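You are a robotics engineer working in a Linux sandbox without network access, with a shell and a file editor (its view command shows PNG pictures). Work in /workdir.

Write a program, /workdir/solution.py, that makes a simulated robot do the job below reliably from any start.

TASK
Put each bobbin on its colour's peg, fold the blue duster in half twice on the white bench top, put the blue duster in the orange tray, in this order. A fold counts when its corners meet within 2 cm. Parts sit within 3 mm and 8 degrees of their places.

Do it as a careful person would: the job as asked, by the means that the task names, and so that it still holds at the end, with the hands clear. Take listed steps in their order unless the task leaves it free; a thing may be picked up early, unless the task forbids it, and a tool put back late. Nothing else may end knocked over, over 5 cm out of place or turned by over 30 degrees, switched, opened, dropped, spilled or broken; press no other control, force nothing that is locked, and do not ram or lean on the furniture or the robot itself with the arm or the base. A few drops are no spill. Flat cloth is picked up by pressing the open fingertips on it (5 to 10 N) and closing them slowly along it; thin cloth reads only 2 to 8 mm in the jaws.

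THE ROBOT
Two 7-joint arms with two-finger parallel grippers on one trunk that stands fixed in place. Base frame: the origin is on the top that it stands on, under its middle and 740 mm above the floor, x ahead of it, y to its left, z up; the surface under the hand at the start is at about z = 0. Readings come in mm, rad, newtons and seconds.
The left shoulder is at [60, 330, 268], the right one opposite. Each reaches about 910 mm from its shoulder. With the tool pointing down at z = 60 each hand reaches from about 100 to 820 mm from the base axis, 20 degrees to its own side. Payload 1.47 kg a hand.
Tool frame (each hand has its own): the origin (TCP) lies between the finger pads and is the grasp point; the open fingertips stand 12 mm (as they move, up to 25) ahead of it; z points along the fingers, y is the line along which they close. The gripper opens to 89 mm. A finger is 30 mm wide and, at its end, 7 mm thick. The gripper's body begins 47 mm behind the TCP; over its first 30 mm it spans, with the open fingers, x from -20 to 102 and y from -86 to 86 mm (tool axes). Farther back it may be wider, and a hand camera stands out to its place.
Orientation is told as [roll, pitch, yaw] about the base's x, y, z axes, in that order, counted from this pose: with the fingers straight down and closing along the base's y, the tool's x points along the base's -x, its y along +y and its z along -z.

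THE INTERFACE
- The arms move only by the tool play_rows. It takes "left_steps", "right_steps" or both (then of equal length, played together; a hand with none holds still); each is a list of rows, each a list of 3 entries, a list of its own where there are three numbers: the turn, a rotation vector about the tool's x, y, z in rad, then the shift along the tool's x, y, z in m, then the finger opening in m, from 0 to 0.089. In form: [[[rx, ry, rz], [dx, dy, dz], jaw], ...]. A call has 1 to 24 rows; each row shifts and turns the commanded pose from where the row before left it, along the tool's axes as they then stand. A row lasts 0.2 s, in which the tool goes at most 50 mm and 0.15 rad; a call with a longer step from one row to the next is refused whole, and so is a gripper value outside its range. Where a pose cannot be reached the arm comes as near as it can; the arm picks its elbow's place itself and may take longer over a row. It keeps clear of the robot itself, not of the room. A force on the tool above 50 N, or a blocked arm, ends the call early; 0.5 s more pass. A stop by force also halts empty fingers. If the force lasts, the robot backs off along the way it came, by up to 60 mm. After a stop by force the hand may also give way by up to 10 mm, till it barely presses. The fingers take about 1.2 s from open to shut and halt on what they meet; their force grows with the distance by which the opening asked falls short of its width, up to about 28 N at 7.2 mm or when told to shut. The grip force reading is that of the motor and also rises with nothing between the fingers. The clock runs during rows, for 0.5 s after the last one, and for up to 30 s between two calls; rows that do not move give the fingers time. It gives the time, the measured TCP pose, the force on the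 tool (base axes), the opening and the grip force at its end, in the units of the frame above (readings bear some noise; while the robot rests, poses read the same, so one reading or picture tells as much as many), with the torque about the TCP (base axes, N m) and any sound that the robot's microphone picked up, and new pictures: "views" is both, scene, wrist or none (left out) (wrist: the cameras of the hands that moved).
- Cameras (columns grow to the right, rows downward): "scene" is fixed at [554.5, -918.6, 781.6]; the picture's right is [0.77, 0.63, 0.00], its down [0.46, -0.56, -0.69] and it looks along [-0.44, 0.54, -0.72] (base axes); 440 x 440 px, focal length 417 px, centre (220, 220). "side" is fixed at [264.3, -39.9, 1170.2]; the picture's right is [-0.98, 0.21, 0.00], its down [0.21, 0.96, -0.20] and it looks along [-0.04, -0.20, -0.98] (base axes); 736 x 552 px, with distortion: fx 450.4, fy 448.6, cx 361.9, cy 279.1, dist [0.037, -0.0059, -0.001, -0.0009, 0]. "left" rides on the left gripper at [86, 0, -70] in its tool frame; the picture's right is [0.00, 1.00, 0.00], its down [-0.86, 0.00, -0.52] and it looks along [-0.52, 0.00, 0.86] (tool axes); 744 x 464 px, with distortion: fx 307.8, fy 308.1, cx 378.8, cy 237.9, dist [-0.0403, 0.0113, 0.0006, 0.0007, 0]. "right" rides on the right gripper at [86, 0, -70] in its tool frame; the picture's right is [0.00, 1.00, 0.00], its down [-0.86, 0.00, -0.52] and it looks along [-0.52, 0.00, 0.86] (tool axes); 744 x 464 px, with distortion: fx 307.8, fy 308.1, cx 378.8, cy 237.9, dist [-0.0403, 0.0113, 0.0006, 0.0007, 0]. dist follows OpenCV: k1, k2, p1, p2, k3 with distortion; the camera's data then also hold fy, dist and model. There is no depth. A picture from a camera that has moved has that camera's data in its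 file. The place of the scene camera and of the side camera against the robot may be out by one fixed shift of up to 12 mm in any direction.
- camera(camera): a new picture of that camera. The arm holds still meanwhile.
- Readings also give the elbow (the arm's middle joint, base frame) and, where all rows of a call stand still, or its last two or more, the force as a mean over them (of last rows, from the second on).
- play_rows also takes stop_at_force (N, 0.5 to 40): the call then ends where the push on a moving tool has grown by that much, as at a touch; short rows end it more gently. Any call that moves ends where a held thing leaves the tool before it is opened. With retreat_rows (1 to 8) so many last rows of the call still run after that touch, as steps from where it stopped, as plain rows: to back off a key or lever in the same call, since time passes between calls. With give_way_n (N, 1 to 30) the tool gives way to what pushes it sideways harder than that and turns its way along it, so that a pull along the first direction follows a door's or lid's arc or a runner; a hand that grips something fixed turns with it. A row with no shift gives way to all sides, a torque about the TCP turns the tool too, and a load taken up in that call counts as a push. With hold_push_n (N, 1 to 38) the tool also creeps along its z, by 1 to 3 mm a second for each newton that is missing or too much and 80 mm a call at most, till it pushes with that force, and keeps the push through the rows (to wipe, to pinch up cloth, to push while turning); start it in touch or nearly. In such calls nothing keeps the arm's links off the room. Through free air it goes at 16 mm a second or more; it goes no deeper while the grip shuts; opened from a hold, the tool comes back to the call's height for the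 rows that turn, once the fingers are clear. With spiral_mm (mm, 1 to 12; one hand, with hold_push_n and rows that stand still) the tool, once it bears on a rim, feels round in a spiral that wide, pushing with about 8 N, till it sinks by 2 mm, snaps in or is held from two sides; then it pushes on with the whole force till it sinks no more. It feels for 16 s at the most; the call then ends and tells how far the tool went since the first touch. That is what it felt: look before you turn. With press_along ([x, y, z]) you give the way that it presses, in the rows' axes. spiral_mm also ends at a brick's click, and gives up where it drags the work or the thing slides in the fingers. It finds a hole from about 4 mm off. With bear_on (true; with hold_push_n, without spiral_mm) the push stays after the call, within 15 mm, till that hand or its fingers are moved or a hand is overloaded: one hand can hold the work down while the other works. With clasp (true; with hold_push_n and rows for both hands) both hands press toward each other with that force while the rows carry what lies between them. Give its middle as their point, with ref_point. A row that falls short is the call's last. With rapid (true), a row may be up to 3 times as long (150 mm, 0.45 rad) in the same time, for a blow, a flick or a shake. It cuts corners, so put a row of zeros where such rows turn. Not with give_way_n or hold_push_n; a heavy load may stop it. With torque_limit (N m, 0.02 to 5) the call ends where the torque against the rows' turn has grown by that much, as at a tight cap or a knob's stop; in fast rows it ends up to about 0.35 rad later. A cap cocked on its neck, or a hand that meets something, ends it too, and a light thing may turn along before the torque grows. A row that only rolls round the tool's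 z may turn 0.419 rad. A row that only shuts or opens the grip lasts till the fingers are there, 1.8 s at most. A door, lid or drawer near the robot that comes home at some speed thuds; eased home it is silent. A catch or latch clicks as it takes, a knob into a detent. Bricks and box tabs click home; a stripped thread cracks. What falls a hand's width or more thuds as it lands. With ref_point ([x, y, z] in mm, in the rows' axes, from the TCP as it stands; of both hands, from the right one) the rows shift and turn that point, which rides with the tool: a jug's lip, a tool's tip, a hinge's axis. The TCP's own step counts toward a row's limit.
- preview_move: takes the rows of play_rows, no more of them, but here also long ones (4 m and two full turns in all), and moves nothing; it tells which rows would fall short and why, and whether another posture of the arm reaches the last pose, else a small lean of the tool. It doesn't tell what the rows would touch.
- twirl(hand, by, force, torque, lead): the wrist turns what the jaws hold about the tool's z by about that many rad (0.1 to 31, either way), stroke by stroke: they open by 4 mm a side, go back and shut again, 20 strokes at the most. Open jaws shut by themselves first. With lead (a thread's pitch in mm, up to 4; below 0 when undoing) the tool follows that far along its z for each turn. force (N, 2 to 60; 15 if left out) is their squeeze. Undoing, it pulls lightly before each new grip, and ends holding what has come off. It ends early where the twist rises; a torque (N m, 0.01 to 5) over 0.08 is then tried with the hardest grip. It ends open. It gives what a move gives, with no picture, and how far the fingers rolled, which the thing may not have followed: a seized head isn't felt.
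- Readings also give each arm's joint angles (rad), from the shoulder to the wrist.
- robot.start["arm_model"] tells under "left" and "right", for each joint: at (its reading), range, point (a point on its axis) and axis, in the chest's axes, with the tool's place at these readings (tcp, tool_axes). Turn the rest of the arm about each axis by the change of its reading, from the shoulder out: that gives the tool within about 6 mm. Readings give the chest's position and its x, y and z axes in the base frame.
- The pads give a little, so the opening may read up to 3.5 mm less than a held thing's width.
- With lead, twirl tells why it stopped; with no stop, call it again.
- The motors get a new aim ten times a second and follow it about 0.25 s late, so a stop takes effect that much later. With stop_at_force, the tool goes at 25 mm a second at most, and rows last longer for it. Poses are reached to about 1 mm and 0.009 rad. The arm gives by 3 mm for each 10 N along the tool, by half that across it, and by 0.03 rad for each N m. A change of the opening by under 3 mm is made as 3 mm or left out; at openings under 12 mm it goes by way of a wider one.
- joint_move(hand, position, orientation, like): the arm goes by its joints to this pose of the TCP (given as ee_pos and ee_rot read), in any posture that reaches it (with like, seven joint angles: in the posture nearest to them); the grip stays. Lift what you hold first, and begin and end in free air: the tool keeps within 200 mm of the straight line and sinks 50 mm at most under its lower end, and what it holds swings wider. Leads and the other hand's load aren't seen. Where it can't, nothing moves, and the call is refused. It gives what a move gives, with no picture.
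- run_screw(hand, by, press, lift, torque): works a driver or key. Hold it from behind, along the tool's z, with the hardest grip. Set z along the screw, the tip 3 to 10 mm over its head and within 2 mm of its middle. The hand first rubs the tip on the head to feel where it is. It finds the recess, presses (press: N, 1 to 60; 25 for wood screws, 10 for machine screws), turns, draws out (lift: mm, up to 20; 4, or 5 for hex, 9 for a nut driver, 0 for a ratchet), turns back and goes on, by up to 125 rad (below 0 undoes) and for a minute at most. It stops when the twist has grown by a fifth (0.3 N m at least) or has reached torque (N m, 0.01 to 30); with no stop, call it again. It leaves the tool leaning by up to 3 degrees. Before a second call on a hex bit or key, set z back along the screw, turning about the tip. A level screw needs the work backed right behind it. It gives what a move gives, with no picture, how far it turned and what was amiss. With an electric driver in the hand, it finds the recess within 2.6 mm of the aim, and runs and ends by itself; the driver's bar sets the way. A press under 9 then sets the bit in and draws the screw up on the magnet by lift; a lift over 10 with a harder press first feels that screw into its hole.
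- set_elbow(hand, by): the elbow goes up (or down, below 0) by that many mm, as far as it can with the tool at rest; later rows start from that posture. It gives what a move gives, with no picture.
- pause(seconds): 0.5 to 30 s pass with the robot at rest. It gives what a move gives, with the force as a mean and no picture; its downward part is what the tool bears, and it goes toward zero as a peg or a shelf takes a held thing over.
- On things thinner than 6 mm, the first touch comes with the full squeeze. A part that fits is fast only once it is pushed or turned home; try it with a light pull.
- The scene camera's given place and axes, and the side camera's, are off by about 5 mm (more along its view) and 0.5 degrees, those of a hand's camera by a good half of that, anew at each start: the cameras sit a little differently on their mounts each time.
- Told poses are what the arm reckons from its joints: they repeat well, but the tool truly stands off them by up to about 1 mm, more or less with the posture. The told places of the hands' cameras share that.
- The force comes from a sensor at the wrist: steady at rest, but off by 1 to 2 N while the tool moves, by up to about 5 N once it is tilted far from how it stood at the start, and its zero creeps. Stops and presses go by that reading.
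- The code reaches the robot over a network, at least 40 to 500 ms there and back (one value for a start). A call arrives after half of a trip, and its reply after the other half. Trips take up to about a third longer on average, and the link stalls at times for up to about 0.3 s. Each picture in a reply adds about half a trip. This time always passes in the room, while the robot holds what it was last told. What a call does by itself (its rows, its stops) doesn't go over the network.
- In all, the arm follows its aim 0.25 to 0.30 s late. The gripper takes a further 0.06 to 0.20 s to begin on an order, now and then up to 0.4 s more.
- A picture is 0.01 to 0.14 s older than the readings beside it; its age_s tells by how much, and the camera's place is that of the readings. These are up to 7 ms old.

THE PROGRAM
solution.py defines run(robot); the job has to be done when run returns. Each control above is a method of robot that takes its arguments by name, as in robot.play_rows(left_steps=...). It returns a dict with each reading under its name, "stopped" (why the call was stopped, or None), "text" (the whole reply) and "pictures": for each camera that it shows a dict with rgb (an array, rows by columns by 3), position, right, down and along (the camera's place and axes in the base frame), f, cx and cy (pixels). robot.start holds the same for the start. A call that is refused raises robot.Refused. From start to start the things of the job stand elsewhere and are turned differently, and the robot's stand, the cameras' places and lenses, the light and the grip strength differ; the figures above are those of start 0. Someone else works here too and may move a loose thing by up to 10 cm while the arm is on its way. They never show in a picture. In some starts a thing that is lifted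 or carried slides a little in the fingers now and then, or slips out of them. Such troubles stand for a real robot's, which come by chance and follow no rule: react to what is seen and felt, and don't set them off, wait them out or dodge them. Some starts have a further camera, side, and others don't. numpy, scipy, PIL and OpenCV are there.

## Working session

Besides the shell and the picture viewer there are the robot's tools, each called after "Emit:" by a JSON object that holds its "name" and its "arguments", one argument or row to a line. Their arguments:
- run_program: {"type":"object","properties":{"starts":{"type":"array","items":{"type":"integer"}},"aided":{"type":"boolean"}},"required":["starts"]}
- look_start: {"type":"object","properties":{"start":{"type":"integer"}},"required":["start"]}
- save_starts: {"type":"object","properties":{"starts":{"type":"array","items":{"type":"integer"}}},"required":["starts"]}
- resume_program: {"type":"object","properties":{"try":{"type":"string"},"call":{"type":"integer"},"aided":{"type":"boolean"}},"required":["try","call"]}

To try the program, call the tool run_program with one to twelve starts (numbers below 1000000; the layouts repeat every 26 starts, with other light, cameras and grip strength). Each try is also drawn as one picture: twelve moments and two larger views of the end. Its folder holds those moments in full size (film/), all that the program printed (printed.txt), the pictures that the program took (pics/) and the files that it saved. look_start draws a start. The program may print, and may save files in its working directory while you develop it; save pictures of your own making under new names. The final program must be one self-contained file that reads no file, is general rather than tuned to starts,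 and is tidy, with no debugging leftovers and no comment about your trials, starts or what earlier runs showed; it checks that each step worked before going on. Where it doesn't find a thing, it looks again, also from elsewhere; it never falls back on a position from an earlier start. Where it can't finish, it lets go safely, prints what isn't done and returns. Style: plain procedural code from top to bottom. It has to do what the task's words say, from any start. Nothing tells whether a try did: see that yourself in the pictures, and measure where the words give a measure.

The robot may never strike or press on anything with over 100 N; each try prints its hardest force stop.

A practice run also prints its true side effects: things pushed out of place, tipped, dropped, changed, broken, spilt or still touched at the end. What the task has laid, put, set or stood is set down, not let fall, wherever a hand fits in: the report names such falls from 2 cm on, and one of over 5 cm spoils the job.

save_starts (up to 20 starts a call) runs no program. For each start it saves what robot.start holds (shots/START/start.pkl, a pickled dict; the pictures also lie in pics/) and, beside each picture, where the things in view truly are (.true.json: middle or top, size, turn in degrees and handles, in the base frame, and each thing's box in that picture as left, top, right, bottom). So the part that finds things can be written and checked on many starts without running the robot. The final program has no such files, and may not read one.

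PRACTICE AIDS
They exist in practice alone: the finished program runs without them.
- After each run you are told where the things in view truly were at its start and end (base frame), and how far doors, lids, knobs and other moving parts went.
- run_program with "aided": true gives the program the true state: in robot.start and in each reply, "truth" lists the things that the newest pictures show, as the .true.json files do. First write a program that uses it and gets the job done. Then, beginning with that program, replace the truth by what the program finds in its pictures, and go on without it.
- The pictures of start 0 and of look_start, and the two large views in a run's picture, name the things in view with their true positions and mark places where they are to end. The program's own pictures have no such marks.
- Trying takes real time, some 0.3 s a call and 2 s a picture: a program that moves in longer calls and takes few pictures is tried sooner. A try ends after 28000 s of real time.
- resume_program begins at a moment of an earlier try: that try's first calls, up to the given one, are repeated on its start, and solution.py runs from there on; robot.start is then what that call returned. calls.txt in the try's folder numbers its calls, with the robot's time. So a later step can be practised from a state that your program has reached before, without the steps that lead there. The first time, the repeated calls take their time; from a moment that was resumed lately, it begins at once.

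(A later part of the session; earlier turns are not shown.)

```bash
cd /workdir && cat src/40_cloth_see.py src/50_cloth.py
```

```text
# ---------------------------------------------------------------- duster and tray in pictures

def disc(diameter):
    return cv2.getStructuringElement(cv2.MORPH_ELLIPSE, (int(diameter) | 1,) * 2)


def see_duster(view, level=3.0, cell=1.5):
    """The duster's outline (counter-clockwise, a point every 1.5 mm), stripes and corners; None if it is not seen."""
    xy = grid((20, -950), (now["front"] + 120, 750), cell)
    colours, seen = sample(view, xy, level)
    red, green, blue = np.moveaxis(np.log(np.maximum(balanced(view, colours), 0.02)), -1, 0)
    tint, chill = (cv2.GaussianBlur(blue - other, (0, 0), 0.7) for other in (red, green))
    eye, free = view["place"], seen.copy()
    for height in (PLATE_TOP, PLATE_TOP + BOBBIN_HEIGHT):
        scale = (eye[2] - level) / (eye[2] - height)
        free &= np.linalg.norm(xy - eye[:2] - scale * (peg_of("blue") - eye[:2]), axis=2) > DISC_RADIUS * scale + 2
    dark = cv2.morphologyEx((free & (tint > 0.26) & (chill > 0.12)).astype(np.uint8), cv2.MORPH_OPEN, disc(2))
    distance = cell * cv2.distanceTransform(1 - dark, cv2.DIST_L2, 3)
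    bench = seen & (distance > 15) & (distance < 45) & (green > -0.6) & (np.abs(tint) < 0.15)
    if not bench.any():
        return None
    pale = free & (distance < 13) & (tint > np.median(tint[bench]) + 0.1) & (chill > np.median(chill[bench]) + 0.055)
    mask = cv2.morphologyEx(cv2.morphologyEx(dark | pale, cv2.MORPH_OPEN, disc(2)), cv2.MORPH_CLOSE, disc(8 / cell))
    contour = max(cv2.findContours(mask, cv2.RETR_EXTERNAL, cv2.CHAIN_APPROX_NONE)[0], key=cv2.contourArea, default=None)
    if contour is None or cv2.contourArea(contour) * cell ** 2 < 1500:
        return None
    cells = contour[::1 if cv2.contourArea(contour[..., ::-1].copy(), True) > 0 else -1, 0, ::-1]
    points = ndimage.gaussian_filter1d(xy[tuple(cells.T)], 0.8, axis=0, mode="wrap")
    lengths = np.concatenate([[0], np.cumsum(np.linalg.norm(np.diff(points, axis=0), axis=1))])
    stations = np.arange(0, lengths[-1], 1.5)
    outline = np.column_stack([np.interp(stations, lengths, c) for c in points.T])
    hidden = cv2.dilate((~seen).astype(np.uint8), disc(10 / cell))[tuple(cells.T)]
    slopes = (cv2.Sobel(tint, cv2.CV_32F, 0, 1) + 1j * cv2.Sobel(tint, cv2.CV_32F, 1, 0)) ** 2
    inner = cv2.erode(mask, disc(8 / cell)) > 0
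    duster = {"outline": outline, "hidden": np.interp(stations, lengths, hidden) > 0,
              "inner": xy[inner], "slopes": slopes[inner], "area": cv2.contourArea(outline.astype(np.float32))}
    duster["middle"] = duster["inner"].mean(axis=0) if inner.any() else outline.mean(axis=0)
    duster["corners"] = sorted(find_corners(duster), key=lambda corner: -corner["score"])
    return duster


def edge_from(points):
    """Fits the edge along points that lead away from a corner: a point on it, its direction and its visible length."""
    near = points[3:19]
    middle = near.mean(axis=0)
    direction = np.linalg.svd(near - middle)[2][0]
    direction *= np.sign(direction @ (near[-1] - near[0]))
    chords = points[8:] - points[:-8]
    astray = (chords @ direction < 0.8 * np.linalg.norm(chords, axis=1)) & (np.arange(len(chords)) > 2)
    return middle, direction, 1.5 * (np.argmax(astray) + 5 if astray.any() else len(points))


def find_corners(duster):
    """The outline's points; a point scores near 1 if it is sharp, square and in line with the stripes, as a true corner is."""
    outline = duster["outline"]
    before, after = outline - np.roll(outline, 10, axis=0), np.roll(outline, -10, axis=0) - outline
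    bends = wrap(np.degrees(np.arctan2(after[:, 1], after[:, 0]) - np.arctan2(before[:, 1], before[:, 0])))
    for i in np.flatnonzero((bends > 40) & (bends == ndimage.maximum_filter1d(bends, 21, mode="wrap"))):
        if duster["hidden"].take(np.arange(i - 14, i + 15), mode="wrap").any():
            continue
        middles, edges, lengths = zip(*(edge_from(outline.take(i + way * np.arange(80), axis=0, mode="wrap")) for way in (1, -1)))
        opening = wrap(heading(edges[1]) - heading(edges[0]))
        tip = outline[i]
        if 30 < opening < 150:
            tip = middles[0] + edges[0] * np.linalg.solve(np.column_stack([edges[0], -edges[1]]), middles[1] - middles[0])[0]
        blunt = norm(tip - outline[i])
        slopes = duster["slopes"][np.linalg.norm(duster["inner"] - outline[i], axis=1) < 42]
        stripes = np.degrees(np.angle(slopes.sum())) / 2
        askew = np.mean([abs(wrap(4 * (heading(edge) - stripes))) / 4 for edge in edges])
        score = np.exp(-((opening - 90) / 25) ** 2 - (askew / 16) ** 2 - (max(blunt - 2.5, 0) / 2.5) ** 2)
        yield {"tip": tip if blunt < 6 else outline[i], "edges": edges, "lengths": lengths, "score": float(score),
               "inward": unit(unit(after[i]) - unit(before[i])) if score < 0.2 else unit(edges[0] + edges[1]),
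               "index": i, "why": (opening, askew, blunt)}


def hem_between(duster, first, second):
    """How much of the shorter way round the outline between two corners is a straight hem, from 0 to 1."""
    count = len(duster["outline"])
    steps = (second["index"] - first["index"] + count // 2) % count - count // 2
    points = duster["outline"].take(first["index"] + np.arange(0, steps, 12 * np.sign(steps)), axis=0, mode="wrap")
    in_line = []
    for a, b in zip(points, points[2:]):
        slopes = duster["slopes"][np.linalg.norm(duster["inner"] - (a + b) / 2, axis=1) < 28]
        in_line.append(abs(wrap(4 * heading(b - a) - 2 * np.degrees(np.angle(slopes.sum())))) < 60)
    return np.mean(in_line) * (1.5 * abs(steps) < 1.2 * norm(first["tip"] - second["tip"]))


def side_along(duster, direction):
    """The length of the duster's side that runs in a direction, told by the stripes."""
    crosses = abs(wrap(2 * heading(direction) - np.degrees(np.angle(duster["slopes"].sum())))) < 90
    return ACROSS_STRIPES if crosses else ALONG_STRIPES


def square_corner(duster, near, outward, reach):
    """Where two hems meet near a place, in a corner that points a way (x, y), and how far the cloth falls short of that; or None."""
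    outline = duster["outline"]
    found = np.flatnonzero((np.linalg.norm(outline - near, axis=1) < reach) & ~duster["hidden"])
    if not len(found):
        return None
    apex = found[(outline[found] @ outward).argmax()]
    slopes = duster["slopes"][np.linalg.norm(duster["inner"] - outline[apex], axis=1) < 70]
    frame = plane_turn(wrap(2 * np.degrees(np.angle(slopes.sum()))) / 4) * outward
    local = (outline.take(apex + np.arange(-45, 46), axis=0, mode="wrap") - outline[apex]) @ frame
    hems = [local[(local[:, 1 - k] < -10) & (local[:, 1 - k] > -50) & (local[:, k] > local[:, 1 - k]), k] for k in (0, 1)]
    if min(map(len, hems)) < 8:
        return None
    tip = outline[apex] + frame @ np.array([np.median(hem) for hem in hems])
    return tip, (tip - outline[apex]) @ unit(frame.sum(axis=1))


def quadrangle_of(duster):
    """The four corners of a squarish outline: front left, front right, back right, back left."""
    facing = wrap(4 * cv2.minAreaRect(duster["outline"].astype(np.float32))[2]) / 4
    return np.array([duster["outline"][(duster["outline"] @ toward(facing + turn)).argmax()] for turn in (45, -45, -135, 135)])


def see_front(view):
    """The x of the bench's very edge."""
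    xy = grid((now["front"] - 25, view["place"][1] - 300), (now["front"] + 30, view["place"][1] + 300), 1.0)
    colours, seen = sample(view, xy, 0)
    shades = balanced(view, colours)
    drop = -np.diff(shades[:, seen.all(axis=0) & is_bare(shades[:8]).all(axis=0)].sum(axis=(1, 2)))
    weights = np.maximum(drop - drop.max() / 2, 1e-6)
    return float(weights @ (xy[1:, 0, 0] - 0.5) / weights.sum())


def see_tray(view):
    """The tray's middle and turn, if all of it is in the picture; else None."""
    xy = grid((-50, -600), (now["front"] + 50, 800), 3.0)
    colours, seen = sample(view, xy, TRAY_RIM)
    mask = cv2.morphologyEx((colour_fit(balanced(view, colours), "copper") * seen > 0.4).astype(np.uint8), cv2.MORPH_OPEN, disc(2))
    contour = max(cv2.findContours(mask, cv2.RETR_EXTERNAL, cv2.CHAIN_APPROX_NONE)[0], key=cv2.contourArea, default=None)
    if contour is None:
        return None
    middle, size, turn = cv2.minAreaRect(xy[contour[:, 0, 1], contour[:, 0, 0]].astype(np.float32))
    trace("tray", middle, size, turn)
    return vec(*middle, wrap(4 * turn) / 4) if np.all(np.abs(np.array(size) - 2 * TRAY_HALF) < 25) else None


# ---------------------------------------------------------------- handling cloth

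def view_from_above(hand, y):
    """A view of the bench's front part, left and right of y; None if the hand cannot get there."""
    rise(hand, 110)
    y = np.clip(y, foot(hand)[1] - 480, foot(hand)[1] + 480)
    for back, height, pitch in ((70, 350, -2), (50, 350, 0), (110, 290, 8)):
        if travel(hand, vec(now["front"] - back, y, height), pointing(180, pitch)):
            return look(hand)
    return None


def find_tray():
    for hand, y in (("left", now["tray"][1]), ("left", 400), ("left", 0), ("right", 100)):
        park(other_hand(hand))
        view = view_from_above(hand, y)
        tray = view and see_tray(view)
        if tray is not None:
            now["tray"] = tray
            return
    raise GiveUp("the tray is not in sight")


def find_duster(hand="right"):
    """Looks at all of the duster from above."""
    park(other_hand(hand))
    go(hand, jaw=OPEN)
    best = None
    for y in (None, None, -500, -150, 200, None):
        view = view_from_above(hand, now["duster y"] if y is None else y)
        duster = view and see_duster(view)
        if duster and (best is None or duster["area"] > 0.9 * best["area"]):
            best, now["duster y"], now["edge"] = duster, duster["middle"][1], see_front(view)
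            if duster["area"] > 12000 and duster["hidden"].mean() < 0.03 and abs(now["duster y"] - place_of(hand)[1]) < 170:
                break
    if best is None:
        raise GiveUp("the duster is not in sight")
    cloth_log("survey", best)
    return best


def holds_cloth(hand):
    return now[hand + " jaw"] == 0 and gap_of(hand) > 0.5


def grip_of(hand):
    """Where the fingertips are; then the hand's yaw, how far it bows aside, and how far its fingers are swung to the front."""
    return vec(*(place_of(hand) + FINGER_REACH * axes_of(hand)[:, 2]), *now[hand + " turn"])


def carry_pose(hand, grip):
    """The tool pose for a grip, tilted as far as the arm needs."""
    radial = grip[:2] - foot(hand)
    yaw = heading(radial) + 180 + np.clip(grip[3] - heading(radial) - 180, -165, 165)
    wanted = spin(vec(0, -1, 0), np.radians(grip[5])) @ pointing(yaw, 0, grip[4])
    tilts = (0, -10, 10, -20, 20, -30, 30, -40, 40, 50, 60, 70)
    for margin, tilt in (*itertools.product((-5,) if grip[4] and grip[2] < 70 else (28, 10, -100), tilts), (0, 0)):
        axes = spin(at(-across(unit(radial)), 0), np.radians(tilt)) @ wanted
        place = grip[:3] - FINGER_REACH * axes[:, 2]
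        joints = posture(hand, place, axes, margin=margin)
        if joints is not None and (margin < 28 or unfolded(joints)):
            break
    return place, axes, None


def carry(paths, step=30.0, **options):
    """Takes one hand or both through their grips; upright where these give a yaw only. Tells whether the cloth is still held."""
    paths = {hand: np.array([grip_of(hand)] + [(*grip, 0, 0)[:6] for grip in path]) for hand, path in paths.items()}
    lengths = np.max([np.linalg.norm(np.diff(path[:, :3], axis=0), axis=1) for path in paths.values()], axis=0)
    stopped = move({hand: [carry_pose(hand, grip) for a, b, length in zip(path, path[1:], lengths)
                           for grip in np.linspace(a, b, int(length / 90) + 2)[1:]] for hand, path in paths.items()}, step, **options)
    for hand, path in paths.items():
        now[hand + " turn"] = path[-1, 3:]
    return all(holds_cloth(hand) for hand in paths) and (not stopped or "stop_at_force" in options)


def shifted(hand, x=0.0, y=0.0, z=0.0):
    return grip_of(hand) + (x, y, z, 0, 0, 0)


def let_go(hands, opening=PINCH_JAW):
    move({hand: [(None, None, opening)] for hand in hands}, least=8)
    move({hand: [(place_of(hand) + 30 * UP, None, None)] for hand in hands}, 12.0)
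    carry({hand: [shifted(hand, z=70)[:4]] for hand in hands})


def off_holder(x, y):
    """The nearest place, to the left or ahead, at which the fingers can come down beside the holder."""
    places = (vec(x, y) + distance * way for distance in itertools.count(0, 5) for way in (vec(0, 1), vec(0.5, 0.5), vec(0.4, 0)))
    return next(xy for xy in places if not on_holder(xy, 48) and norm(xy - foot("right")) > 125)


def put_down():
    """Lowers whatever cloth is still held to the bench, and opens both hands."""
    holding = [hand for hand in HANDS if holds_cloth(hand)]
    for hand in HANDS:
        if hand not in holding:
            go(hand, jaw=OPEN)
            park(hand)
    if holding:
        grips = {hand: grip_of(hand) for hand in holding}
        middle = np.mean([grip[1] for grip in grips.values()])
        shift = np.clip(middle, now["tray"][1] - 520, now["tray"][1] - 300) - middle
        if max(grip[2] for grip in grips.values()) > 45:
            carry({hand: [(*off_holder(now["front"] - 170, y + shift), level, yaw) for level in (max(z / 2, 25), 25)]
                   for hand, (_, y, z, yaw, *_) in grips.items()})
        let_go(holding)


def finger_space(xy, inward, jaw, margin=4):
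    """Whether open fingers round a point stay on the bench, off the holder and off the tray's rim."""
    fingers = xy + np.array([s * inward + t * across(inward) for s in np.linspace(-1, 1, 4) * (jaw / 2 + 8) for t in (-15, 0, 15)])
    beyond = np.abs((fingers - now["tray"][:2]) @ plane_turn(now["tray"][2])) - (TRAY_HALF - 15)
    off_tray = np.linalg.norm(np.maximum(beyond, 0), axis=1).min() > 15 + margin or beyond.max() < 0
    return xy[0] < now["front"] - 8 - margin and not on_holder(fingers, 2 + margin).any() and off_tray


def over(xy, z, axes):
    """The tool's place at a height, with the lowest part of its fingertips above a point."""
    return at(xy - FINGER_REACH * axes[:2, 2] + 11 * np.clip(axes[2, 0] / 0.15, -1, 1) * axes[:2, 0], z)


def pinch_plans(hand, xy, inward, jaw):
    """The ways (yaw, pitch, hover posture) in which a hand can pinch at a point, closing along a direction; upright ones first."""
    outward = heading(xy - foot(hand)) + 180
    turns = sorted((wrap(heading(inward) + side - outward) for side in (90, -90)), key=abs)
    for pitch, turn in itertools.product((0, -9, 9, -18, 18), turns):
        if abs(turn) < 155 and finger_space(xy, inward, jaw):
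            axes = pointing(outward + turn, pitch)
            joints = hover_posture(hand, over(xy, 20, axes), axes)
            if joints is not None:
                yield outward + turn, pitch, joints


def close_look(hand, xy, plan):
    """Hovers over a point with the fingers ready, and gives the duster as seen from there; or None."""
    rise(hand, 110)
    go(hand, jaw=PINCH_JAW)
    now[hand + " turn"], axes = vec(plan[0], 0, 0), pointing(*plan[:2])
    return see_duster(look(hand)) if travel(hand, over(xy, HOVER, axes), axes, plan[2], HOVER - 10) else None


def pinch(hand, xy, inward, pitch, jaw, lift=20.0, follow=0.0):
    """Presses the open fingertips on the cloth, closes them along it and lifts a little. Tells whether it is held."""
    now[hand + " turn"][0] += wrap(2 * (heading(inward) + 90 - grip_of(hand)[3])) / 2
    axes = pointing(grip_of(hand)[3], pitch)
    go(hand, over(xy, 80, axes), axes, jaw)
    go(hand, over(xy, 58, axes), axes, stop_at_force=5)
    go(hand, over(xy, 10, axes), axes, step=5.0, stop_at_force=3)
    trace("touched", hand, place_of(hand), inward, pitch)
    press = {"hold_push_n": TUNE["push"], "press_along": (axes.T @ -UP).tolist()}
    go(hand, least=2, **press)
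    go(hand, place_of(hand) + at(follow * inward, 0), jaw=0.0, least=10, **press)
    go(hand, place_of(hand) + lift * UP, step=9.0)
    cloth_log("pinched " + hand)
    if not holds_cloth(hand):
        let_go([hand])
    return holds_cloth(hand)


def corner_near(duster, xy, reach):
    corners = [corner for corner in (duster["corners"] if duster else []) if norm(corner["tip"] - xy) < reach]
    return max(corners, key=lambda corner: corner["score"] - norm(corner["tip"] - xy) / 60, default=None)


def pinch_point(corner):
    """Where to pinch a corner along its middle line, so that the outer finger comes down just beyond its tip."""
    return corner["tip"] + (PINCH_JAW / 2 - 8) * corner["inward"]


def corner_plan(hand, corner):
    return next(pinch_plans(hand, pinch_point(corner), corner["inward"], PINCH_JAW), None)


def pinch_corner(hand, corner, plan, lift=20.0):
    """Looks closely at a corner and pinches it. Tells whether it is held."""
    duster = close_look(hand, pinch_point(corner), plan)
    seen = corner_near(duster, corner["tip"], 45 if corner["score"] > 0.3 else 25)
    trace("corner", hand, corner["tip"], corner["score"], seen and (seen["tip"], seen["score"], seen["lengths"], seen["why"]))
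    if seen is None and duster:
        nearest = min(duster["outline"], key=lambda point: norm(point - corner["tip"]))
        seen = {**corner, "tip": nearest} if norm(nearest - corner["tip"]) < 25 else None
    if seen is None or not finger_space(pinch_point(seen), seen["inward"], PINCH_JAW, -2):
        return False
    return pinch(hand, pinch_point(seen), seen["inward"], plan[1], PINCH_JAW, lift)


def pinch_best(hand, corners, merit):
    """Pinches the best corner within reach, passing over places where that has failed. Tells whether it is held."""
    def worth(corner):
        return merit(corner) - 0.5 * sum(norm(corner["tip"] - tip) < 30 for tip in now["missed"])

    for corner in sorted(corners, key=worth, reverse=True):
        plan = corner_plan(hand, corner)
        if plan:
            now["missed"] = [] if pinch_corner(hand, corner, plan) else now["missed"] + [corner["tip"]]
            return holds_cloth(hand)
    return False


# ---------------------------------------------------------------- spreading

def pointedness(duster, corner):
    """How far a corner stands out of the duster, from 0 to 1."""
    return 1 - np.sum(np.linalg.norm(duster["inner"] - corner["tip"], axis=1) < 50) * 1.5 ** 2 / (np.pi * 50 ** 2 / 2)


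def draw_out():
    """Hangs the duster from the right hand and lays it down drawn out, so that a corner trails. Tells whether it is still held."""
    first = min(now["tray"][1] - TRAY_HALF - 40, 150)
    lanes = (now["front"] - back for back in range(150, 80, -5))
    x = next((x for x in lanes if not on_holder(grid((x, first - 560), (x + 1, first), 20.0), 50).any()), now["front"] - 80)
    top, y = np.sqrt(2) * DUSTER - 5, grip_of("right")[1]
    if not carry({"right": [(x, y, 330, 180), (x, (y + first) / 2, top, 180), (x, first, top, 180)]}, 40.0):
        return False
    now["reading"] = now["robot"].pause(seconds=1.0)
    cloth_log("hanging")
    path = ((15, top - 35), (190, top - 150), (520, 60), (570, 25), (535, 22))
    return carry({"right": [(x, first - ahead, z, 180) for ahead, z in path]})


def take_trailing_corner(hand, y, way):
    """With the free hand, pinches the corner that lies farthest along a way. Tells whether both hands then hold."""
    for _ in range(3):
        view = view_from_above(hand, y)
        duster = view and see_duster(view)
        if duster:
            cloth_log("trailing", duster)
            end = (duster["outline"] @ way).max()
            corners = [corner for corner in duster["corners"]
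                       if corner["tip"] @ way > end - 90 and norm(corner["tip"] - grip_of(other_hand(hand))[:2]) > 170]
            if pinch_best(hand, corners, lambda corner: corner["score"] + corner["tip"] @ way / 80):
                break
    return all(holds_cloth(hand) for hand in HANDS)


def beside_tray(half):
    """The y of the middle of a place beside the tray and clear of the holder, for hands so far to each side of it."""
    for gap in (55, 44, 34, 24, 15, 8):
        y = now["tray"][1] - TRAY_HALF - gap - max(half + 16, ALONG_STRIPES / 2)
        if not on_holder(grid((now["front"] - 250, y - ALONG_STRIPES / 2), (now["front"], y), 10.0)).any():
            break
    return y


def abreast(y, back, z, half, yaws):
    """Grips for both hands, to each side of a y, so far back from the bench's front edge."""
    places = {hand: (now["front"] - back, y + side_of(hand) * half) for hand in HANDS}
    return {hand: vec(*(off_holder(*xy) if z < 105 else xy), z, yaws[hand]) for hand, xy in places.items()}


def carry_both(stations, step=30.0, **options):
    return carry({hand: [station[hand] for station in stations] for hand in HANDS}, step, **options)


def hang_taut(longest):
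    """Lifts the duster between the hands and draws it taut. Gives half their distance and their yaws; None if it is lost."""
    span = (grip_of("left") - grip_of("right"))[:2]
    yaws = {hand: grip_of(hand)[3] + 90 - heading(span) for hand in HANDS}
    lifted = {hand: shifted(hand, z=100) for hand in HANDS}
    half = min(norm(span), longest) / 2 - 5
    if not carry_both([lifted, abreast(beside_tray(half), 60, DUSTER, half, yaws)], 35.0):
        return None
    middle = (grip_of("left") + grip_of("right")) / 2
    apart = {hand: vec(middle[0], middle[1] + side_of(hand) * longest / 2, *grip_of(hand)[2:]) for hand in HANDS}
    if not carry_both([apart], 2.5, stop_at_force=4):
        return None
    half = (grip_of("left") - grip_of("right"))[1] / 2 - 5 * bool(now["reading"]["stopped"])
    trace("stretched", half, now["reading"]["stopped"] is not None, now["reading"]["left_contact_force"], now["reading"]["right_contact_force"])
    cloth_log("taut")
    return half, yaws


def lay_slantwise(half, yaws):
    """Lays down a duster that hangs from opposite corners, with the other two toward the front."""
    depth = min(DUSTER ** 2 / (2 * half + 55), DUSTER - 45)
    path = ((10, depth + 30, 0), (25, depth + 10, 0), (90, depth - 35, 0), (235, max(depth - 200, 80), 0), (245, 70, 0), (235, 22, 10))
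    return carry_both([abreast(beside_tray(half), back, z, half - slack, yaws) for back, z, slack in path], 22.0)


def spread_out(half, yaws):
    """Draws the hanging duster over the bench's front edge, which smooths it, until its front part lies flat."""
    y = now["duster y"] = beside_tray(0)
    if carry_both([abreast(y, -35, DUSTER, half, yaws)], 20.0):
        now["reading"] = now["robot"].pause(seconds=1.5)
        carry_both([abreast(y, back, z, half, yaws) for back, z in TUNE["spread"]], 20.0)
        cloth_log("spread")


def take_from_heap(duster):
    """Gets two neighbouring corners into the hands: what trails when the duster is laid down is a corner."""
    if not pinch_best("right", duster["corners"], lambda corner: pointedness(duster, corner) - 0.3 * corner["score"]):
        return False
    if not draw_out() or not take_trailing_corner("left", grip_of("right")[1] + 400, vec(0, 1)):
        return False
    hung = hang_taut(np.sqrt(2) * DUSTER - 55)
    if not hung or not lay_slantwise(*hung):
        return False
    let_go(["right"])
    return take_trailing_corner("right", grip_of("left")[1] - 250, vec(1, 0))


def choose_pair(duster):
    """Two corners, or a corner and a point on its hem, for the left and the right hand, each with its pinch plan."""
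    ranked = []
    for left, right in itertools.permutations(duster["corners"], 2):
        span = left["tip"] - right["tip"]
        sure, other = sorted((left["score"], right["score"]), reverse=True)
        if 220 < norm(span) < DUSTER + 20 and span[1] > 0.4 * norm(span):
            hem, whole = hem_between(duster, left, right), norm(span) > DUSTER - 35
            ahead = (left["tip"][0] + right["tip"][0]) / 2 - duster["middle"][0]
            if other > 0.5 or (hem > 0.65 and (sure > 0.5 or whole)):
                ranked.append((sure + other + hem + whole + norm(span) / 500 + np.clip(ahead / 200, -0.5, 0.5), left, right))
    for merit, left, right in sorted(ranked, key=lambda entry: -entry[0]):
        plans = [corner_plan("left", left), corner_plan("right", right)]
        trace("pair", merit, [(c["tip"], c["score"]) for c in (left, right)], [plan and plan[0] for plan in plans])
        if all(plans) and gap_between(arm_balls("left", plans[0][2]), arm_balls("right", plans[1][2])) > 25:
            return {"left": (left, plans[0]), "right": (right, plans[1])}
    return None


def take_pair(pair):
    """Pinches a corner with each hand; the first gives slack for the second to gather. Tells whether both are held."""
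    park("right")
    if not pinch_corner("left", *pair["left"]):
        return False
    slack = 15 * unit(pair["right"][0]["tip"] - grip_of("left")[:2])
    return carry({"left": [shifted("left", *slack)]}, 10.0) and pinch_corner("right", *pair["right"]) and holds_cloth("left")


def spread(duster):
    """Takes the duster by two neighbouring corners and lays it out."""
    pair = choose_pair(duster) if duster["area"] > 0.3 * DUSTER ** 2 and now["pairs in a row"] < 3 else None
    now["pairs in a row"] = now["pairs in a row"] + 1 if pair else 0
    hung = (take_pair(pair) if pair else take_from_heap(duster)) and hang_taut(DUSTER - 30)
    if hung:
        spread_out(*hung)
```

```bash
cd /workdir && cat dev/prelude.py build.py; sed -n '/^def is_folded/,$p' dev/src_035/50_cloth.py
```

```text
import time as _time, pickle as _pickle
np.set_printoptions(precision=1, suppress=True, linewidth=200)
_T0 = _time.time()
def _fmt(a):
    if isinstance(a, (float, np.floating)): return f"{a:.2f}"
    if isinstance(a, (tuple, list)): return "(" + ", ".join(_fmt(b) for b in a) + ")"
    if isinstance(a, dict): return "{" + ", ".join(f"{k}: {_fmt(b)}" for k, b in a.items()) + "}"
    return str(a)
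def trace(*a):
    if a[0][0] == '?' and not a[1]: return
    with open('log.txt', 'a') as f:
        print(f"[{now['reading']['clock']:.0f}|{_time.time()-_T0:.0f}|c{_N[0]}]", *[_fmt(b) for b in a], file=f)
_N = [0]
_PIC = [0]
_CLOCK = [0]
_STATES = []
_TRUTH = {}
class Spy:
    def __init__(self, robot): self.r = robot; self.start = robot.start; self.Refused = robot.Refused; self.note(robot.start)
    def note(self, r):
        for t in (r.get('truth') or []): _TRUTH[t['name']] = t
    def __getattr__(self, name):
        f = getattr(self.r, name)
        def g(*a, **k):
            r = f(*a, **k); _N[0] += 1; self.note(r)
            if r.get('stopped') and 'as much as was asked' not in str(r['stopped']):
                trace("STOPPED", name, r['stopped'][:110], *[r.get(h + x) for h in HANDS for x in ('_ee_pos', '_contact_force', '_joint angles')])
            if name == 'camera':
                _PIC[0] += 1
                with open('cams.txt', 'a') as c: print(_PIC[0], _N[0], k['camera'], gap_of('left'), gap_of('right'), file=c)
            if 'clock' in r: _CLOCK[0] = r['clock']
            return r
        return g
def truth_log(tag, colour):
    t = _TRUTH.get(colour + ' wire bobbin')
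    if t: trace("   truth", tag, t['centre'], t.get('tilt'), "peg", peg_of(colour), "H", _TRUTH['bobbin holder']['centre'], _TRUTH['bobbin holder']['yaw'])
_begin = begin
def begin(robot): _begin(Spy(robot))
def cloth_truth():
    now["robot"].camera(camera="side")
    return _TRUTH.get('blue duster')
def cloth_log(tag, duster=None, scene=False):
    if duster: trace("   seen", 'pic', _PIC[0], 'area %.2f' % (duster['area'] / DUSTER ** 2), [(c['tip'].round().astype(int).tolist(), round(c['score'], 2)) for c in duster['corners'][:4]])
    if 'truth' not in now["robot"].start: return
    if not duster: now["robot"].camera(camera="scene")
    d = _TRUTH.get('blue duster')
    trace("   cloth", tag, np.array(d['own_corners']).round().astype(int).tolist(), d['lies_open'], 'top', int(d['top_z']),
          *[f"{h[0]}={(place_of(h) + 25 * axes_of(h)[:, 2]).round().astype(int).tolist()}/{gap_of(h)}" for h in HANDS if now[h + ' jaw'] < 70])
def keep(tag):
    with open(f'state_{tag}_{_N[0]}.pkl', 'wb') as f:
        _pickle.dump({'_clock': _CLOCK[0], '_tag': tag, **{k: v for k, v in now.items() if k not in ('robot', 'reading', 'survey')}}, f)
    trace("KEPT", tag, _CLOCK[0])
def restore():
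    import base64, zlib
    clock = now['reading']['clock']
    if clock < 1: return None
    states = [_pickle.loads(zlib.decompress(base64.b64decode(s))) for s in _STATES]
    state = min(states, key=lambda s: abs(s['_clock'] - clock))
    trace("RESTORED", state['_tag'], state['_clock'], clock)
    now.update({k: v for k, v in state.items() if k[0] != '_'})
    return state['_tag']
import sys, glob, re
src = ''.join(open(f).read() for f in sorted(glob.glob('/workdir/src/*.py')))
if sys.argv[1:] == ['final']:
    import ast
    drop = set()
    for node in ast.walk(ast.parse(src)):
        if isinstance(node, ast.Expr) and isinstance(node.value, ast.Call) and getattr(node.value.func, 'id', '') in ('trace', 'truth_log', 'keep', 'cloth_log'):
            drop |= set(range(node.lineno, node.end_lineno + 1))
    src = ''.join(l for i, l in enumerate(src.splitlines(True), 1) if i not in drop)
else:
    src += open('/workdir/dev/prelude.py').read() + ''.join('\n' + open(f).read() for f in sys.argv[1:] if f.endswith('.py'))
    import pickle, zlib, base64, os
    for f in sys.argv[1:]:
        if f.endswith('.pkl'):
            s = pickle.load(open(f, 'rb')); s.pop('room', None)
            calls = [l.split() for l in open(os.path.dirname(f) + '/calls.txt') if l[0].isdigit()]
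            if '_clock' not in s:
                tag = os.path.basename(f)[6:-4]
                line = [l for l in open(os.path.dirname(f) + '/log.txt') if 'KEPT ' + tag in l][0]
                t = float(line[1:].split('|')[0])
                s['_tag'], s['_clock'] = tag, max(float(c[1]) for c in calls if float(c[1]) < t + 0.8)
            print(f, 'call', [(c[0], c[1], c[3]) for c in calls if abs(float(c[1]) - s['_clock']) < 0.25])
            src += '_STATES.append(%r)\n' % base64.b64encode(zlib.compress(pickle.dumps(s))).decode()
compile(src, 'solution.py', 'exec')
open('/workdir/solution.py', 'w').write(src)
print(len(src.splitlines()), 'lines')
def is_folded(duster, folds):
    """Whether the duster has the outline that so many folds give it."""
    corners = quadrangle_of(duster)
    sides = np.linalg.norm(corners - np.roll(corners, -1, axis=0), axis=1)
    fill = duster["area"] / cv2.contourArea(corners.astype(np.float32))
    trace("outline", folds, corners.round().tolist(), sides, fill)
    return np.abs(sides - DUSTER / vec(folds, 2, folds, 2)).max() < TUNE["slack"] and abs(fill - 1.05) < TUNE["slack"] / 250


def in_tray(duster):
    return np.abs((duster["outline"] - now["tray"][:2]) @ plane_turn(now["tray"][2])).max() < TRAY_HALF - 4


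def fold_duster():
    """Looks at the duster and takes the next step, until it lies in the tray folded twice; a spoilt fold is done afresh."""
    find_tray()
    now["duster y"], folds = now["tray"][1] - 350, 0
    for _ in range(TUNE["rounds"]):
        duster = find_duster()
        if folds and not is_folded(duster, folds):
            folds = 0
        keep(f"folds{folds}_{_}")
        if folds == 2 and in_tray(duster):
            return
        if folds == 2 and juts_out(duster):
            lay_in_tray(duster)
        elif folds == 1:
            folds += fold_again(duster)
        elif hem_middles(duster):
            folds = int(fold_first(duster, hem_middles(duster)))
        else:
            folds = 0
            spread(duster)
        put_down()
    raise GiveUp("the duster is not folded and in the tray")
```

```bash
cd /workdir && cat dev/mock.py; cat dev/l2.py; cat dev/l4.py; cat dev/t42.py
```

```text
exec(open('/workdir/dev/off.py').read())
np.set_printoptions(precision=0)
worst={}; notes=[]
def cloth_log(tag,duster=None,scene=False):
    low=[f'{k[0]} {v[0]:.0f} {v[1]}' for k,v in worst.items() if v[0]<LIM]; worst.clear()
    if low or notes: print('   ',tag,*low,*notes[:2]); notes.clear()
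def keep(t): pass
def trace(*a): pass
st=pickle.load(open('/workdir/shots/0/start.pkl','rb'))
class Robot:
    class Refused(Exception): pass
    def __init__(s):
        s.start=st; s.j={h:np.array(st[h+'_joint angles']) for h in HANDS}; s.jaw={h:89. for h in HANDS}
        s.pose={h:forward(h,s.j[h])[:2] for h in HANDS}; s.t=0
    def read(s,stop=None):
        r={'stopped':stop,'text':'','clock':s.t}
        for h in HANDS:
            r.update({h+'_ee_pos':s.pose[h][0],h+'_ee_rot':Rotation.from_matrix(s.pose[h][1]@DOWN).as_euler('xyz'),h+'_joint angles':s.j[h],h+'_finger_gap':max(s.jaw[h],3.0),h+'_contact_force':[0,0,0]})
        return r
    def pause(s,seconds): s.t+=seconds; return s.read()
    def preview_move(s,**k): return s.read()
    def joint_move(s,hand,position,orientation,like):
        s.j[hand]=np.array(like); s.pose[hand]=forward(hand,s.j[hand])[:2]; s.t+=2; return s.read()
    def play_rows(s,**k):
        s.t+=0.7
        for i in range(len(k.get('left_steps') or k['right_steps'])):
            s.t+=0.2; stop=None
            for h in HANDS:
                if h+'_steps' not in k: continue
                r,d,jaw=k[h+'_steps'][i]; p,R=s.pose[h]
                assert norm(d)<=0.05 and norm(r)<=0.15 and 0<=jaw<=0.089,(r,d,jaw)
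                s.pose[h]=(p+R@d*1000,R@Rotation.from_rotvec(r).as_matrix()); s.jaw[h]=jaw*1000
                j=inverse(h,*s.pose[h],s.j[h])
                if j is None: notes.append(f'UNREACH {h} {s.pose[h][0]} {s.j[h].round(2).tolist()}')
                else: s.j[h]=j
                if j is not None and j[5]<0.25 and not any('WRIST '+h in n for n in notes): notes.append(f'WRIST {h} {s.pose[h][0]} {s.j[h].round(2).tolist()}')
                c=clearance(h,s.j[h],arm_balls(other_hand(h),s.j[other_hand(h)]))
                if c<worst.get(h,(999,))[0]: worst[h]=(c,s.pose[h][0].round().astype(int).tolist())
                if 'stop_at_force' in k and s.pose[h][0][2]<29 and s.pose[h][1][2,2]<-0.9: stop='touch'
            if stop: return s.read(stop)
        return s.read()
def ends_seen(tips,reach): cloth_log('ends'); return tips
def look(h): pass
def side_along(d,v): return 385.
def quadrangle_of(d): return d
rect=lambda x0,x1,y0,y1:np.array([(x1,y1),(x1,y0),(x0,y0),(x0,y1)],float)
LIM=12
for layout in map(int,sys.argv[1:]):
    T=truth(layout); FRONT=round(T['cloth tray']['top'][0]+190,-1); TY=T['cloth tray']['top'][1]; h=T['bobbin holder']
    robot=Robot(); begin(robot); now['reading']=robot.read()
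    now.update(front=FRONT+2,edge=FRONT+10,holder=vec(*h['centre'][:2],h['yaw']),tray=vec(FRONT-190,TY,0),colours=list(COLOURS))
    def ready():
        park('left'); view=travel('right',vec(FRONT-70,np.clip(now['duster y'],-800,150),350),pointing(180)); worst.clear()
    y=now['duster y']=beside_tray(0); print('layout',layout,FRONT,TY,'y',y); ready(); t=robot.t
    print('  fold1',fold_first(None,{'left':vec(FRONT-40,y+192),'right':vec(FRONT-40,y-192)}),round(robot.t-t),now['left turn'],now['right turn']); y=now['duster y']; ready(); t=robot.t
    print('  fold2',fold_second(rect(FRONT-200,FRONT-10,y-192,y+192)),round(robot.t-t),now['left turn'],now['right turn']); y=now['duster y']; ready(); t=robot.t
    print('  tray',lay_in_tray(rect(FRONT-200,FRONT-10,y-95,y+95)),round(robot.t-t),now['left turn'],now['right turn'])
import sys,re,numpy as np
for s in sys.argv[1:]:
    for l in open(f'/workdir/runs/{s}/log.txt'):
        if re.search('touched|refused|tray \\(|KEPT|RESTORED|drift| seen ',l): continue
        l=re.sub(r'^\[(\d+)\|\d+\|c(\d+)\]\s+',r'c\2 ',l.rstrip()).replace(', ',',').replace('cloth ','').replace('.00','')
        print(re.sub(r'\s+',' ',l)[:165])
"""one line per spreading round"""
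import sys,re,glob,ast,numpy as np
def parse(l):
    m=re.search(r'cloth (\w+(?: \w+)?) (\(\(.*\)\)) ([\d.]+) top (\d+)(.*)',l)
    if not m: return None
    c=np.array(ast.literal_eval(m[2]),float); h={k:(np.array(ast.literal_eval(v),float),float(g)) for k,v,g in re.findall(r'([lr])=(\[[^\]]*\])/([\d.]+)',m[5])}
    return m[1],c,float(m[3]),h
def held(c,h,k):
    d=np.linalg.norm(c-h[k][0],axis=1); return f"{k}{d.argmin()}:{d.min():.0f}"+('J' if h[k][1]>8 else '')
for s in sys.argv[1:]:
  for d in sorted(glob.glob(f'/workdir/runs/{s}*')):
    print('==',d.split('/')[-1]); out=''
    for l in open(d+'/log.txt'):
        p=parse(l); call=re.match(r'\[\d+\|\d+\|c(\d+)',l)
        if 'STOPPED' in l and out: out+=' !'+('slip' if 'left the tool' in l else 'stop')
        if '] edge ' in l and 'FOLD' not in out: out+=' FOLD'
        if not p: continue
        tag,c,op,h=p
        if tag=='survey':
            if out: print(out)
            out=f"c{call[1]} {op:.2f}"
        elif 'FOLD' in out: continue
        elif tag.startswith('pinched'): out+=' '+held(c,h,tag[8])
        elif tag=='hanging': out+=' H'
        elif tag=='taut': out+=f" T{np.linalg.norm(h['l'][0]-h['r'][0]):.0f}"
        elif tag=='spread': out+=' S'
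    print(out)
exec(open('/workdir/dev/off.py').read())
import re,ast
np.set_printoptions(precision=1)
for name in sys.argv[1:]:
    run='/workdir/runs/'+name; load_state(run)
    L=[l.split() for l in open(run+'/cams.txt')]
    fs=sorted(glob.glob(run+'/pics/*.png'),key=lambda f:int(f.split('/')[-1].split('_')[0]))[-len(L):]
    lines=open(run+'/log.txt').read().splitlines()
    for i,l in enumerate(lines):
        m=re.match(r'\[.*\|c(\d+)\] ends [\d.]+ (.*)',l)
        if not m: continue
        c=int(m.group(1)); T=np.array(ast.literal_eval(re.search(r'ends (\(\(.*?\)\))',lines[i+1]).group(1)),float)
        for hand,xy in re.findall(r'(left|right): \(\[([^\]]*)\]',m.group(2)):
            k=max(j for j,x in enumerate(L) if int(x[1])<=c and x[2]==hand); old=np.array(xy.split(),float)
            v=loadview(fs[k],float(L[k][3+(hand=='right')]),now.get(hand+' camera')); d=see_duster(v)
            near=T[np.linalg.norm(T[:,:2]-old,axis=1)<30]
            if not len(near): continue
            side=np.sign(old[1]-d['middle'][1]); r=square_corner(d,old+(5,5),vec(1,side),45)
            t=vec(near[:,0].max(),side*(side*near[:,1]).max())
            print(name[:3],c,hand[0],len(near),'z',near[:,2].min(),'old',(old-t)*(1,side),'new',r and ((r[0]-t)*(1,side),round(r[1],1)))
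```

```bash
cd /workdir && cat src/20_see.py | sed -n 1,140p; grep -n "^def " src/30_bobbins.py; sed -n '/^def park/,/^def /p;/^def rise/,/^def /p' src/30_bobbins.py
```

```text
# ---------------------------------------------------------------- pictures

def corrected(picture, correction):
    """The picture with its camera shifted and turned, in the camera's own axes."""
    frame = np.array([picture["right"], picture["down"], picture["along"]], float).T
    return {"rgb": picture["rgb"], "told": picture, "place": np.array(picture["position"], float) + frame @ correction[:3],
            "frame": frame @ Rotation.from_rotvec(correction[3:], degrees=True).as_matrix(),
            "matrix": np.array([[picture["f"], 0, picture["cx"]], [0, picture.get("fy", picture["f"]), picture["cy"]], [0, 0, 1.0]]),
            "dist": np.array(picture.get("dist", [0.0] * 5), float)}


def look(hand):
    view = corrected(now["robot"].camera(camera=hand)["pictures"][hand], now[hand + " camera"])
    view["free"] = free_of_fingers(view, hand)
    return view


def free_of_fingers(view, hand):
    """Mask of the part of a hand camera's picture that its own fingers do not hide."""
    mask = np.full(view["rgb"].shape[:2], 255, np.uint8)
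    half = gap_of(hand) / 2
    for side in (-1, 1):
        for outline in (((half - 3, 28), (half + 12, 28), (half + 19, 5), (half + 22, -22), (half - 3, -22)),
                        ((half + 19, -8), (half + 62, -40), (half + 62, -50), (half - 3, -50), (half - 3, -20))):
            corners = np.array([(x, side * y, z) for x in (-18, 18) for y, z in outline])
            pixels = np.column_stack(project(view, corners @ axes_of(hand).T + place_of(hand)))
            cv2.fillConvexPoly(mask, cv2.convexHull(pixels[pixels[:, 0] > -9000].astype(np.int32)), 0)
    mask[-22:] = 0
    return mask


def project(view, points):
    local = (np.asarray(points, float) - view["place"]) @ view["frame"]
    depth = np.maximum(local[..., 2], 1e-3)
    x, y = local[..., 0] / depth, local[..., 1] / depth
    square = np.minimum(x * x + y * y, 9.0)
    k1, k2, p1, p2, k3 = view["dist"]
    radial = 1 + square * (k1 + square * (k2 + square * k3))
    u = view["matrix"][0, 0] * (x * radial + 2 * p1 * x * y + p2 * (square + 2 * x * x)) + view["matrix"][0, 2]
    v = view["matrix"][1, 1] * (y * radial + p1 * (square + 2 * y * y) + 2 * p2 * x * y) + view["matrix"][1, 2]
    return np.where(square < 9, u, -9999.0), np.where(square < 9, v, -9999.0)


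def rays(view, pixels):
    flat = cv2.undistortPoints(np.asarray(pixels, float).reshape(-1, 1, 2), view["matrix"], view["dist"]).reshape(-1, 2)
    return np.column_stack([flat, np.ones(len(flat))]) @ view["frame"].T


def on_level(view, pixels, z):
    """Where the pixels' rays meet the level z."""
    lines = rays(view, pixels)
    return (view["place"] + lines * ((z - view["place"][2]) / lines[:, 2:]))[:, :2]


def sample(view, xy, z, image=None):
    """Colours at a two-dimensional array of points at heights z, and which of them are in sight."""
    u, v = (c.astype(np.float32) for c in project(view, np.dstack([xy, np.broadcast_to(z, xy.shape[:2])])))
    colours = cv2.remap(np.ascontiguousarray(view["rgb"] if image is None else image), u, v, cv2.INTER_LINEAR)
    return colours.astype(np.float32), cv2.remap(view["free"], u, v, cv2.INTER_LINEAR) == 255


def grid(low, high, cell):
    return np.dstack(np.meshgrid(np.arange(low[0], high[0], cell), np.arange(low[1], high[1], cell), indexing="ij"))


def bench_white(view):
    """The colour that the bench has in this picture."""
    if "white" not in view:
        colours, seen = sample(view, grid((-150, -900), (now["front"] - 20, 700), 12.0), 0)
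        colours = colours[seen & (colours.min(axis=2) > 0.75 * colours.max(axis=2)) & (colours.max(axis=2) > 70)]
        view["white"] = np.median(colours, axis=0) if len(colours) > 20 else vec(150, 150, 150)
    return view["white"]


def balanced(view, colours):
    """Colours against the bench's, which becomes (1, 1, 1)."""
    return colours / bench_white(view).astype(np.float32)


def colour_fit(shades, colour):
    """How well balanced shades fit a named colour, from 0 to 1."""
    red, green, blue = np.moveaxis(np.log(np.maximum(shades, 0.02)), -1, 0)
    hue, strength = np.degrees(np.arctan2(blue - green, red - green)), np.hypot(blue - green, red - green)
    light = (red + green + blue) / 3
    if colour == "white":
        return np.exp(-0.5 * (strength / 0.12) ** 4) * np.clip((light + 0.25) / 0.2, 0, 1)
    if colour == "black":
        return np.exp(-0.5 * (strength / 0.22) ** 4) * np.clip((-0.45 - light) / 0.25, 0, 1)
    middle, spread = HUES[colour]
    return np.exp(-0.5 * (wrap(hue - middle) / spread) ** 4) * np.clip((strength - 0.2) / 0.2, 0, 1)


def is_bare(shades):
    return (shades.min(axis=-1) > 0.55) & (shades.min(axis=-1) > 0.8 * shades.max(axis=-1))


def ring_mean(image, inner, outer, cell):
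    reach = int(outer / cell) + 1
    distance = cell * np.hypot(*np.mgrid[-reach:reach + 1, -reach:reach + 1])
    kernel = ((distance >= inner) & (distance <= outer)).astype(np.float32)
    return cv2.filter2D(image.astype(np.float32), -1, kernel / kernel.sum(), borderType=cv2.BORDER_CONSTANT)


def rim_points(view, centre, radius, z, reach, spokes=48):
    """Points of sharpest change of colour near a circle, with the strength of that change."""
    step = reach / 12
    radii = radius + step * np.arange(-16, 17)
    spokes = np.array([toward(a) for a in np.arange(spokes) * 360.0 / spokes])
    colours, seen = sample(view, centre + spokes[:, None] * radii[None, :, None], z)
    change = np.linalg.norm(ndimage.gaussian_filter1d(balanced(view, colours), 1.5, axis=1, order=1), axis=2)
    rows, best = np.arange(len(spokes)), change[:, 4:-4].argmax(axis=1) + 4
    before, peak, after = change[rows, best - 1], change[rows, best], change[rows, best + 1]
    offset = np.clip(0.5 * (after - before) / np.maximum(2 * peak - before - after, 1e-6), -0.5, 0.5)
    good = seen.all(axis=1) & (peak >= before) & (peak >= after) & (peak * 12 > 0.06)
    return (centre + spokes * (radii[best] + step * offset)[:, None])[good]


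def fit_circle(view, centre, radius, z, reaches):
    """Centre of a circle of known size near a guess, and the share of its rim that was found."""
    share = 0.0
    for reach in reaches:
        points = rim_points(view, centre, radius, z, reach)
        if len(points) < 10:
            return centre, 0.0
        fit = least_squares(lambda c: np.linalg.norm(points - c, axis=1) - radius, centre, loss="cauchy", f_scale=reach / 5)
        centre, share = fit.x, np.sum(np.abs(fit.fun) < 1.3) / 48
    return centre, share


# ---------------------------------------------------------------- bobbins and holder in pictures

def see_bobbin(view, colour, low, high, top=BOBBIN_HEIGHT, cell=1.5):
    """The middle of the best upright bobbin of a colour within a box, and its score; None if there is none."""
    xy = grid(np.asarray(low) - 25, np.asarray(high) + 25, cell)
    colours, seen = sample(view, xy, top)
    shades = balanced(view, cv2.GaussianBlur(colours, (0, 0), 1.0 / cell))
    light = np.log(shades.mean(axis=2) + 0.03)
    flange = ring_mean(light, 8, 16, cell)
    evenness = np.sqrt(np.maximum(ring_mean(light * light, 8, 16, cell) - flange ** 2, 0))
5:def side_of(hand):
9:def rise(hand, height):
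14:def park(hand):
23:def lookouts(hand):
33:def look_at(hand, xy, distance, turn=0.0, aside=0.0):
46:def survey():
65:def track_holder(view):
79:def find_holder(hand):
85:def calibrate_on_holder(hand):
105:def peg_of(colour):
109:def loose_bobbin(view, colour, low, high):
119:def bobbin_anywhere(views, colour):
124:def obstacles_for(colour):
129:def finger_room(xy, axes, obstacles):
137:def hover_posture(hand, place, axes):
145:def approaches(hand, spot, pitch, obstacles=()):
156:def hover_over(hand, choices):
166:def holds_bobbin(hand):
170:def low_way(hand, colour):
188:def grip_and_lift(hand, place, axes, colour=None):
204:def take_bobbin(hand, colour):
222:def release_bobbin(hand, opening=53.0):
227:def seat_bobbin(hand, colour, pitch):
257:def free_spots(hand, colour):
265:def set_down(hand, colour, choices):
279:def helping_hands(hand):
286:def shift_bobbin(hand, colour):
299:def upright_poses(helper, hand, colour, pitch):
313:def stand_up(hand, colour, pose):
336:def search_bobbin(hand, colour):
352:def is_seated(view, colour):
359:def put_bobbin(hand, colour):
390:def turn_of(hand, colour):
396:def put_bobbins(hand):
def rise(hand, height):
    if place_of(hand)[2] < height - 5:
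        go(hand, at(place_of(hand), height))


def park(hand):
def park(hand):
    """Takes an empty hand out of the way, high over its own side of the bench."""
    rise(hand, 110)
    for azimuth, height in ((20, 400), (45, 400), (0, 450)):
        azimuth *= side_of(hand)
        if travel(hand, at(foot(hand) + 340 * toward(azimuth), height), pointing(azimuth + 180)):
            return


def lookouts(hand):
```

```bash
cd /workdir && ls runs | tail -8; python3 dev/t42.py 037_start6 038_start6 039_start6 2>&1 | tail -50
```

```text
035_start43
035_start47
035_start67
035_start76
036_start6
037_start6
038_start6
039_start6
037 21 l 1 z 1.0 old [-1.   1.5] new (array([-1. ,  1.5]), np.float64(1.4))
037 21 r 1 z 1.0 old [-0.4  0.5] new (array([-0.6,  1.1]), np.float64(2.4))
037 29 l 1 z -12.0 old [-5.2  3.8] new (array([-3.5,  0.7]), np.float64(-1.2))
037 29 r 1 z -10.0 old [-1.9  2.2] new (array([-1.5, -0. ]), np.float64(0.3))
037 50 l 1 z 1.0 old [ 4.5 -3.6] new (array([6.6, 9.7]), np.float64(12.7))
037 50 r 1 z 1.0 old [ 1.4 -8.3] new (array([ 3.2, -1.6]), np.float64(4.6))
037 67 l 2 z 1.0 old [ 0.4 -0.4] new (array([2. , 4.3]), np.float64(5.9))
037 67 r 2 z 1.0 old [ 0.5 -2.7] new (array([ 3.5, -1.8]), np.float64(3.4))
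037 75 l 2 z -17.0 old [-0.3 -3.8] new (array([-0.7,  6.5]), np.float64(6.7))
037 75 r 2 z -15.0 old [ 0.2 -3.6] new (array([1.8, 1.7]), np.float64(6.2))
038 21 l 1 z 1.0 old [-1.   1.5] new (array([-1. ,  1.5]), np.float64(1.4))
038 21 r 1 z 1.0 old [0.  0.5] new (array([-0.6,  1.2]), np.float64(2.3))
038 29 l 1 z -13.0 old [-5.3  4.2] new (array([-4.1,  1.1]), np.float64(-1.7))
038 29 r 1 z -9.0 old [-2.1  3.4] new (array([-0.7,  1.3]), np.float64(0.2))
038 52 l 1 z 1.0 old [ 4.2 -3.8] new (array([6.5, 9.1]), np.float64(12.8))
038 52 r 1 z 1.0 old [ 2.  -7.1] new (array([ 3.9, -1.2]), np.float64(4.8))
038 69 l 2 z -2.0 old [-0.3  0.8] new (array([5.9, 1.6]), np.float64(6.6))
038 69 r 2 z 1.0 old [ 0.  -0.6] new (array([ 2.7, -2. ]), np.float64(2.8))
038 77 l 2 z -14.0 old [-7.2  4.2] new (array([2.8, 1.9]), np.float64(8.0))
038 77 r 2 z -14.0 old [-2.5  2.1] new (array([2.5, 0.4]), np.float64(4.6))
038 118 l 1 z 1.0 old [0.5 2.2] new (array([-2.3,  5.2]), np.float64(1.4))
038 135 l 3 z 1.0 old [-3.  -9.8] new (array([-5.7, -1.4]), np.float64(5.7))
038 143 l 3 z -15.0 old [-9.1  2.9] new (array([-11.6,   3.3]), np.float64(-0.2))
039 21 l 1 z 1.0 old [-1.   0.4] new (array([-1. ,  0.8]), np.float64(0.9))
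039 21 r 1 z 1.0 old [0.  0.5] new (array([-0.4,  1.3]), np.float64(1.7))
039 29 l 1 z -11.0 old [-4.3  3.1] new (array([-2.8,  1.2]), np.float64(-0.4))
039 29 r 1 z -10.0 old [-2.   3.4] new (array([-1.5,  0.9]), np.float64(0.3))
039 48 l 1 z 1.0 old [ 1.  -2.8] new (array([4.2, 9.5]), np.float64(10.6))
039 48 r 1 z 1.0 old [ 0.7 -6.4] new (array([ 2.3, -1.7]), np.float64(3.6))
039 62 r 2 z 1.0 old [-1.5  0.7] new (array([1.5, 2.6]), np.float64(5.8))
039 69 r 2 z -17.0 old [-2.2  0. ] new (array([3.9, 2.4]), np.float64(7.8))
039 94 r 2 z 1.0 old [0.  1.4] new (array([ 4.1, -0.6]), np.float64(4.3))
039 111 r 4 z 1.0 old [-11.4  -2.3] new (array([-3.5,  3.1]), np.float64(8.9))
039 119 r 4 z -15.0 old [-7.1  0.3] new (array([-3.,  4.]), np.float64(7.7))
```

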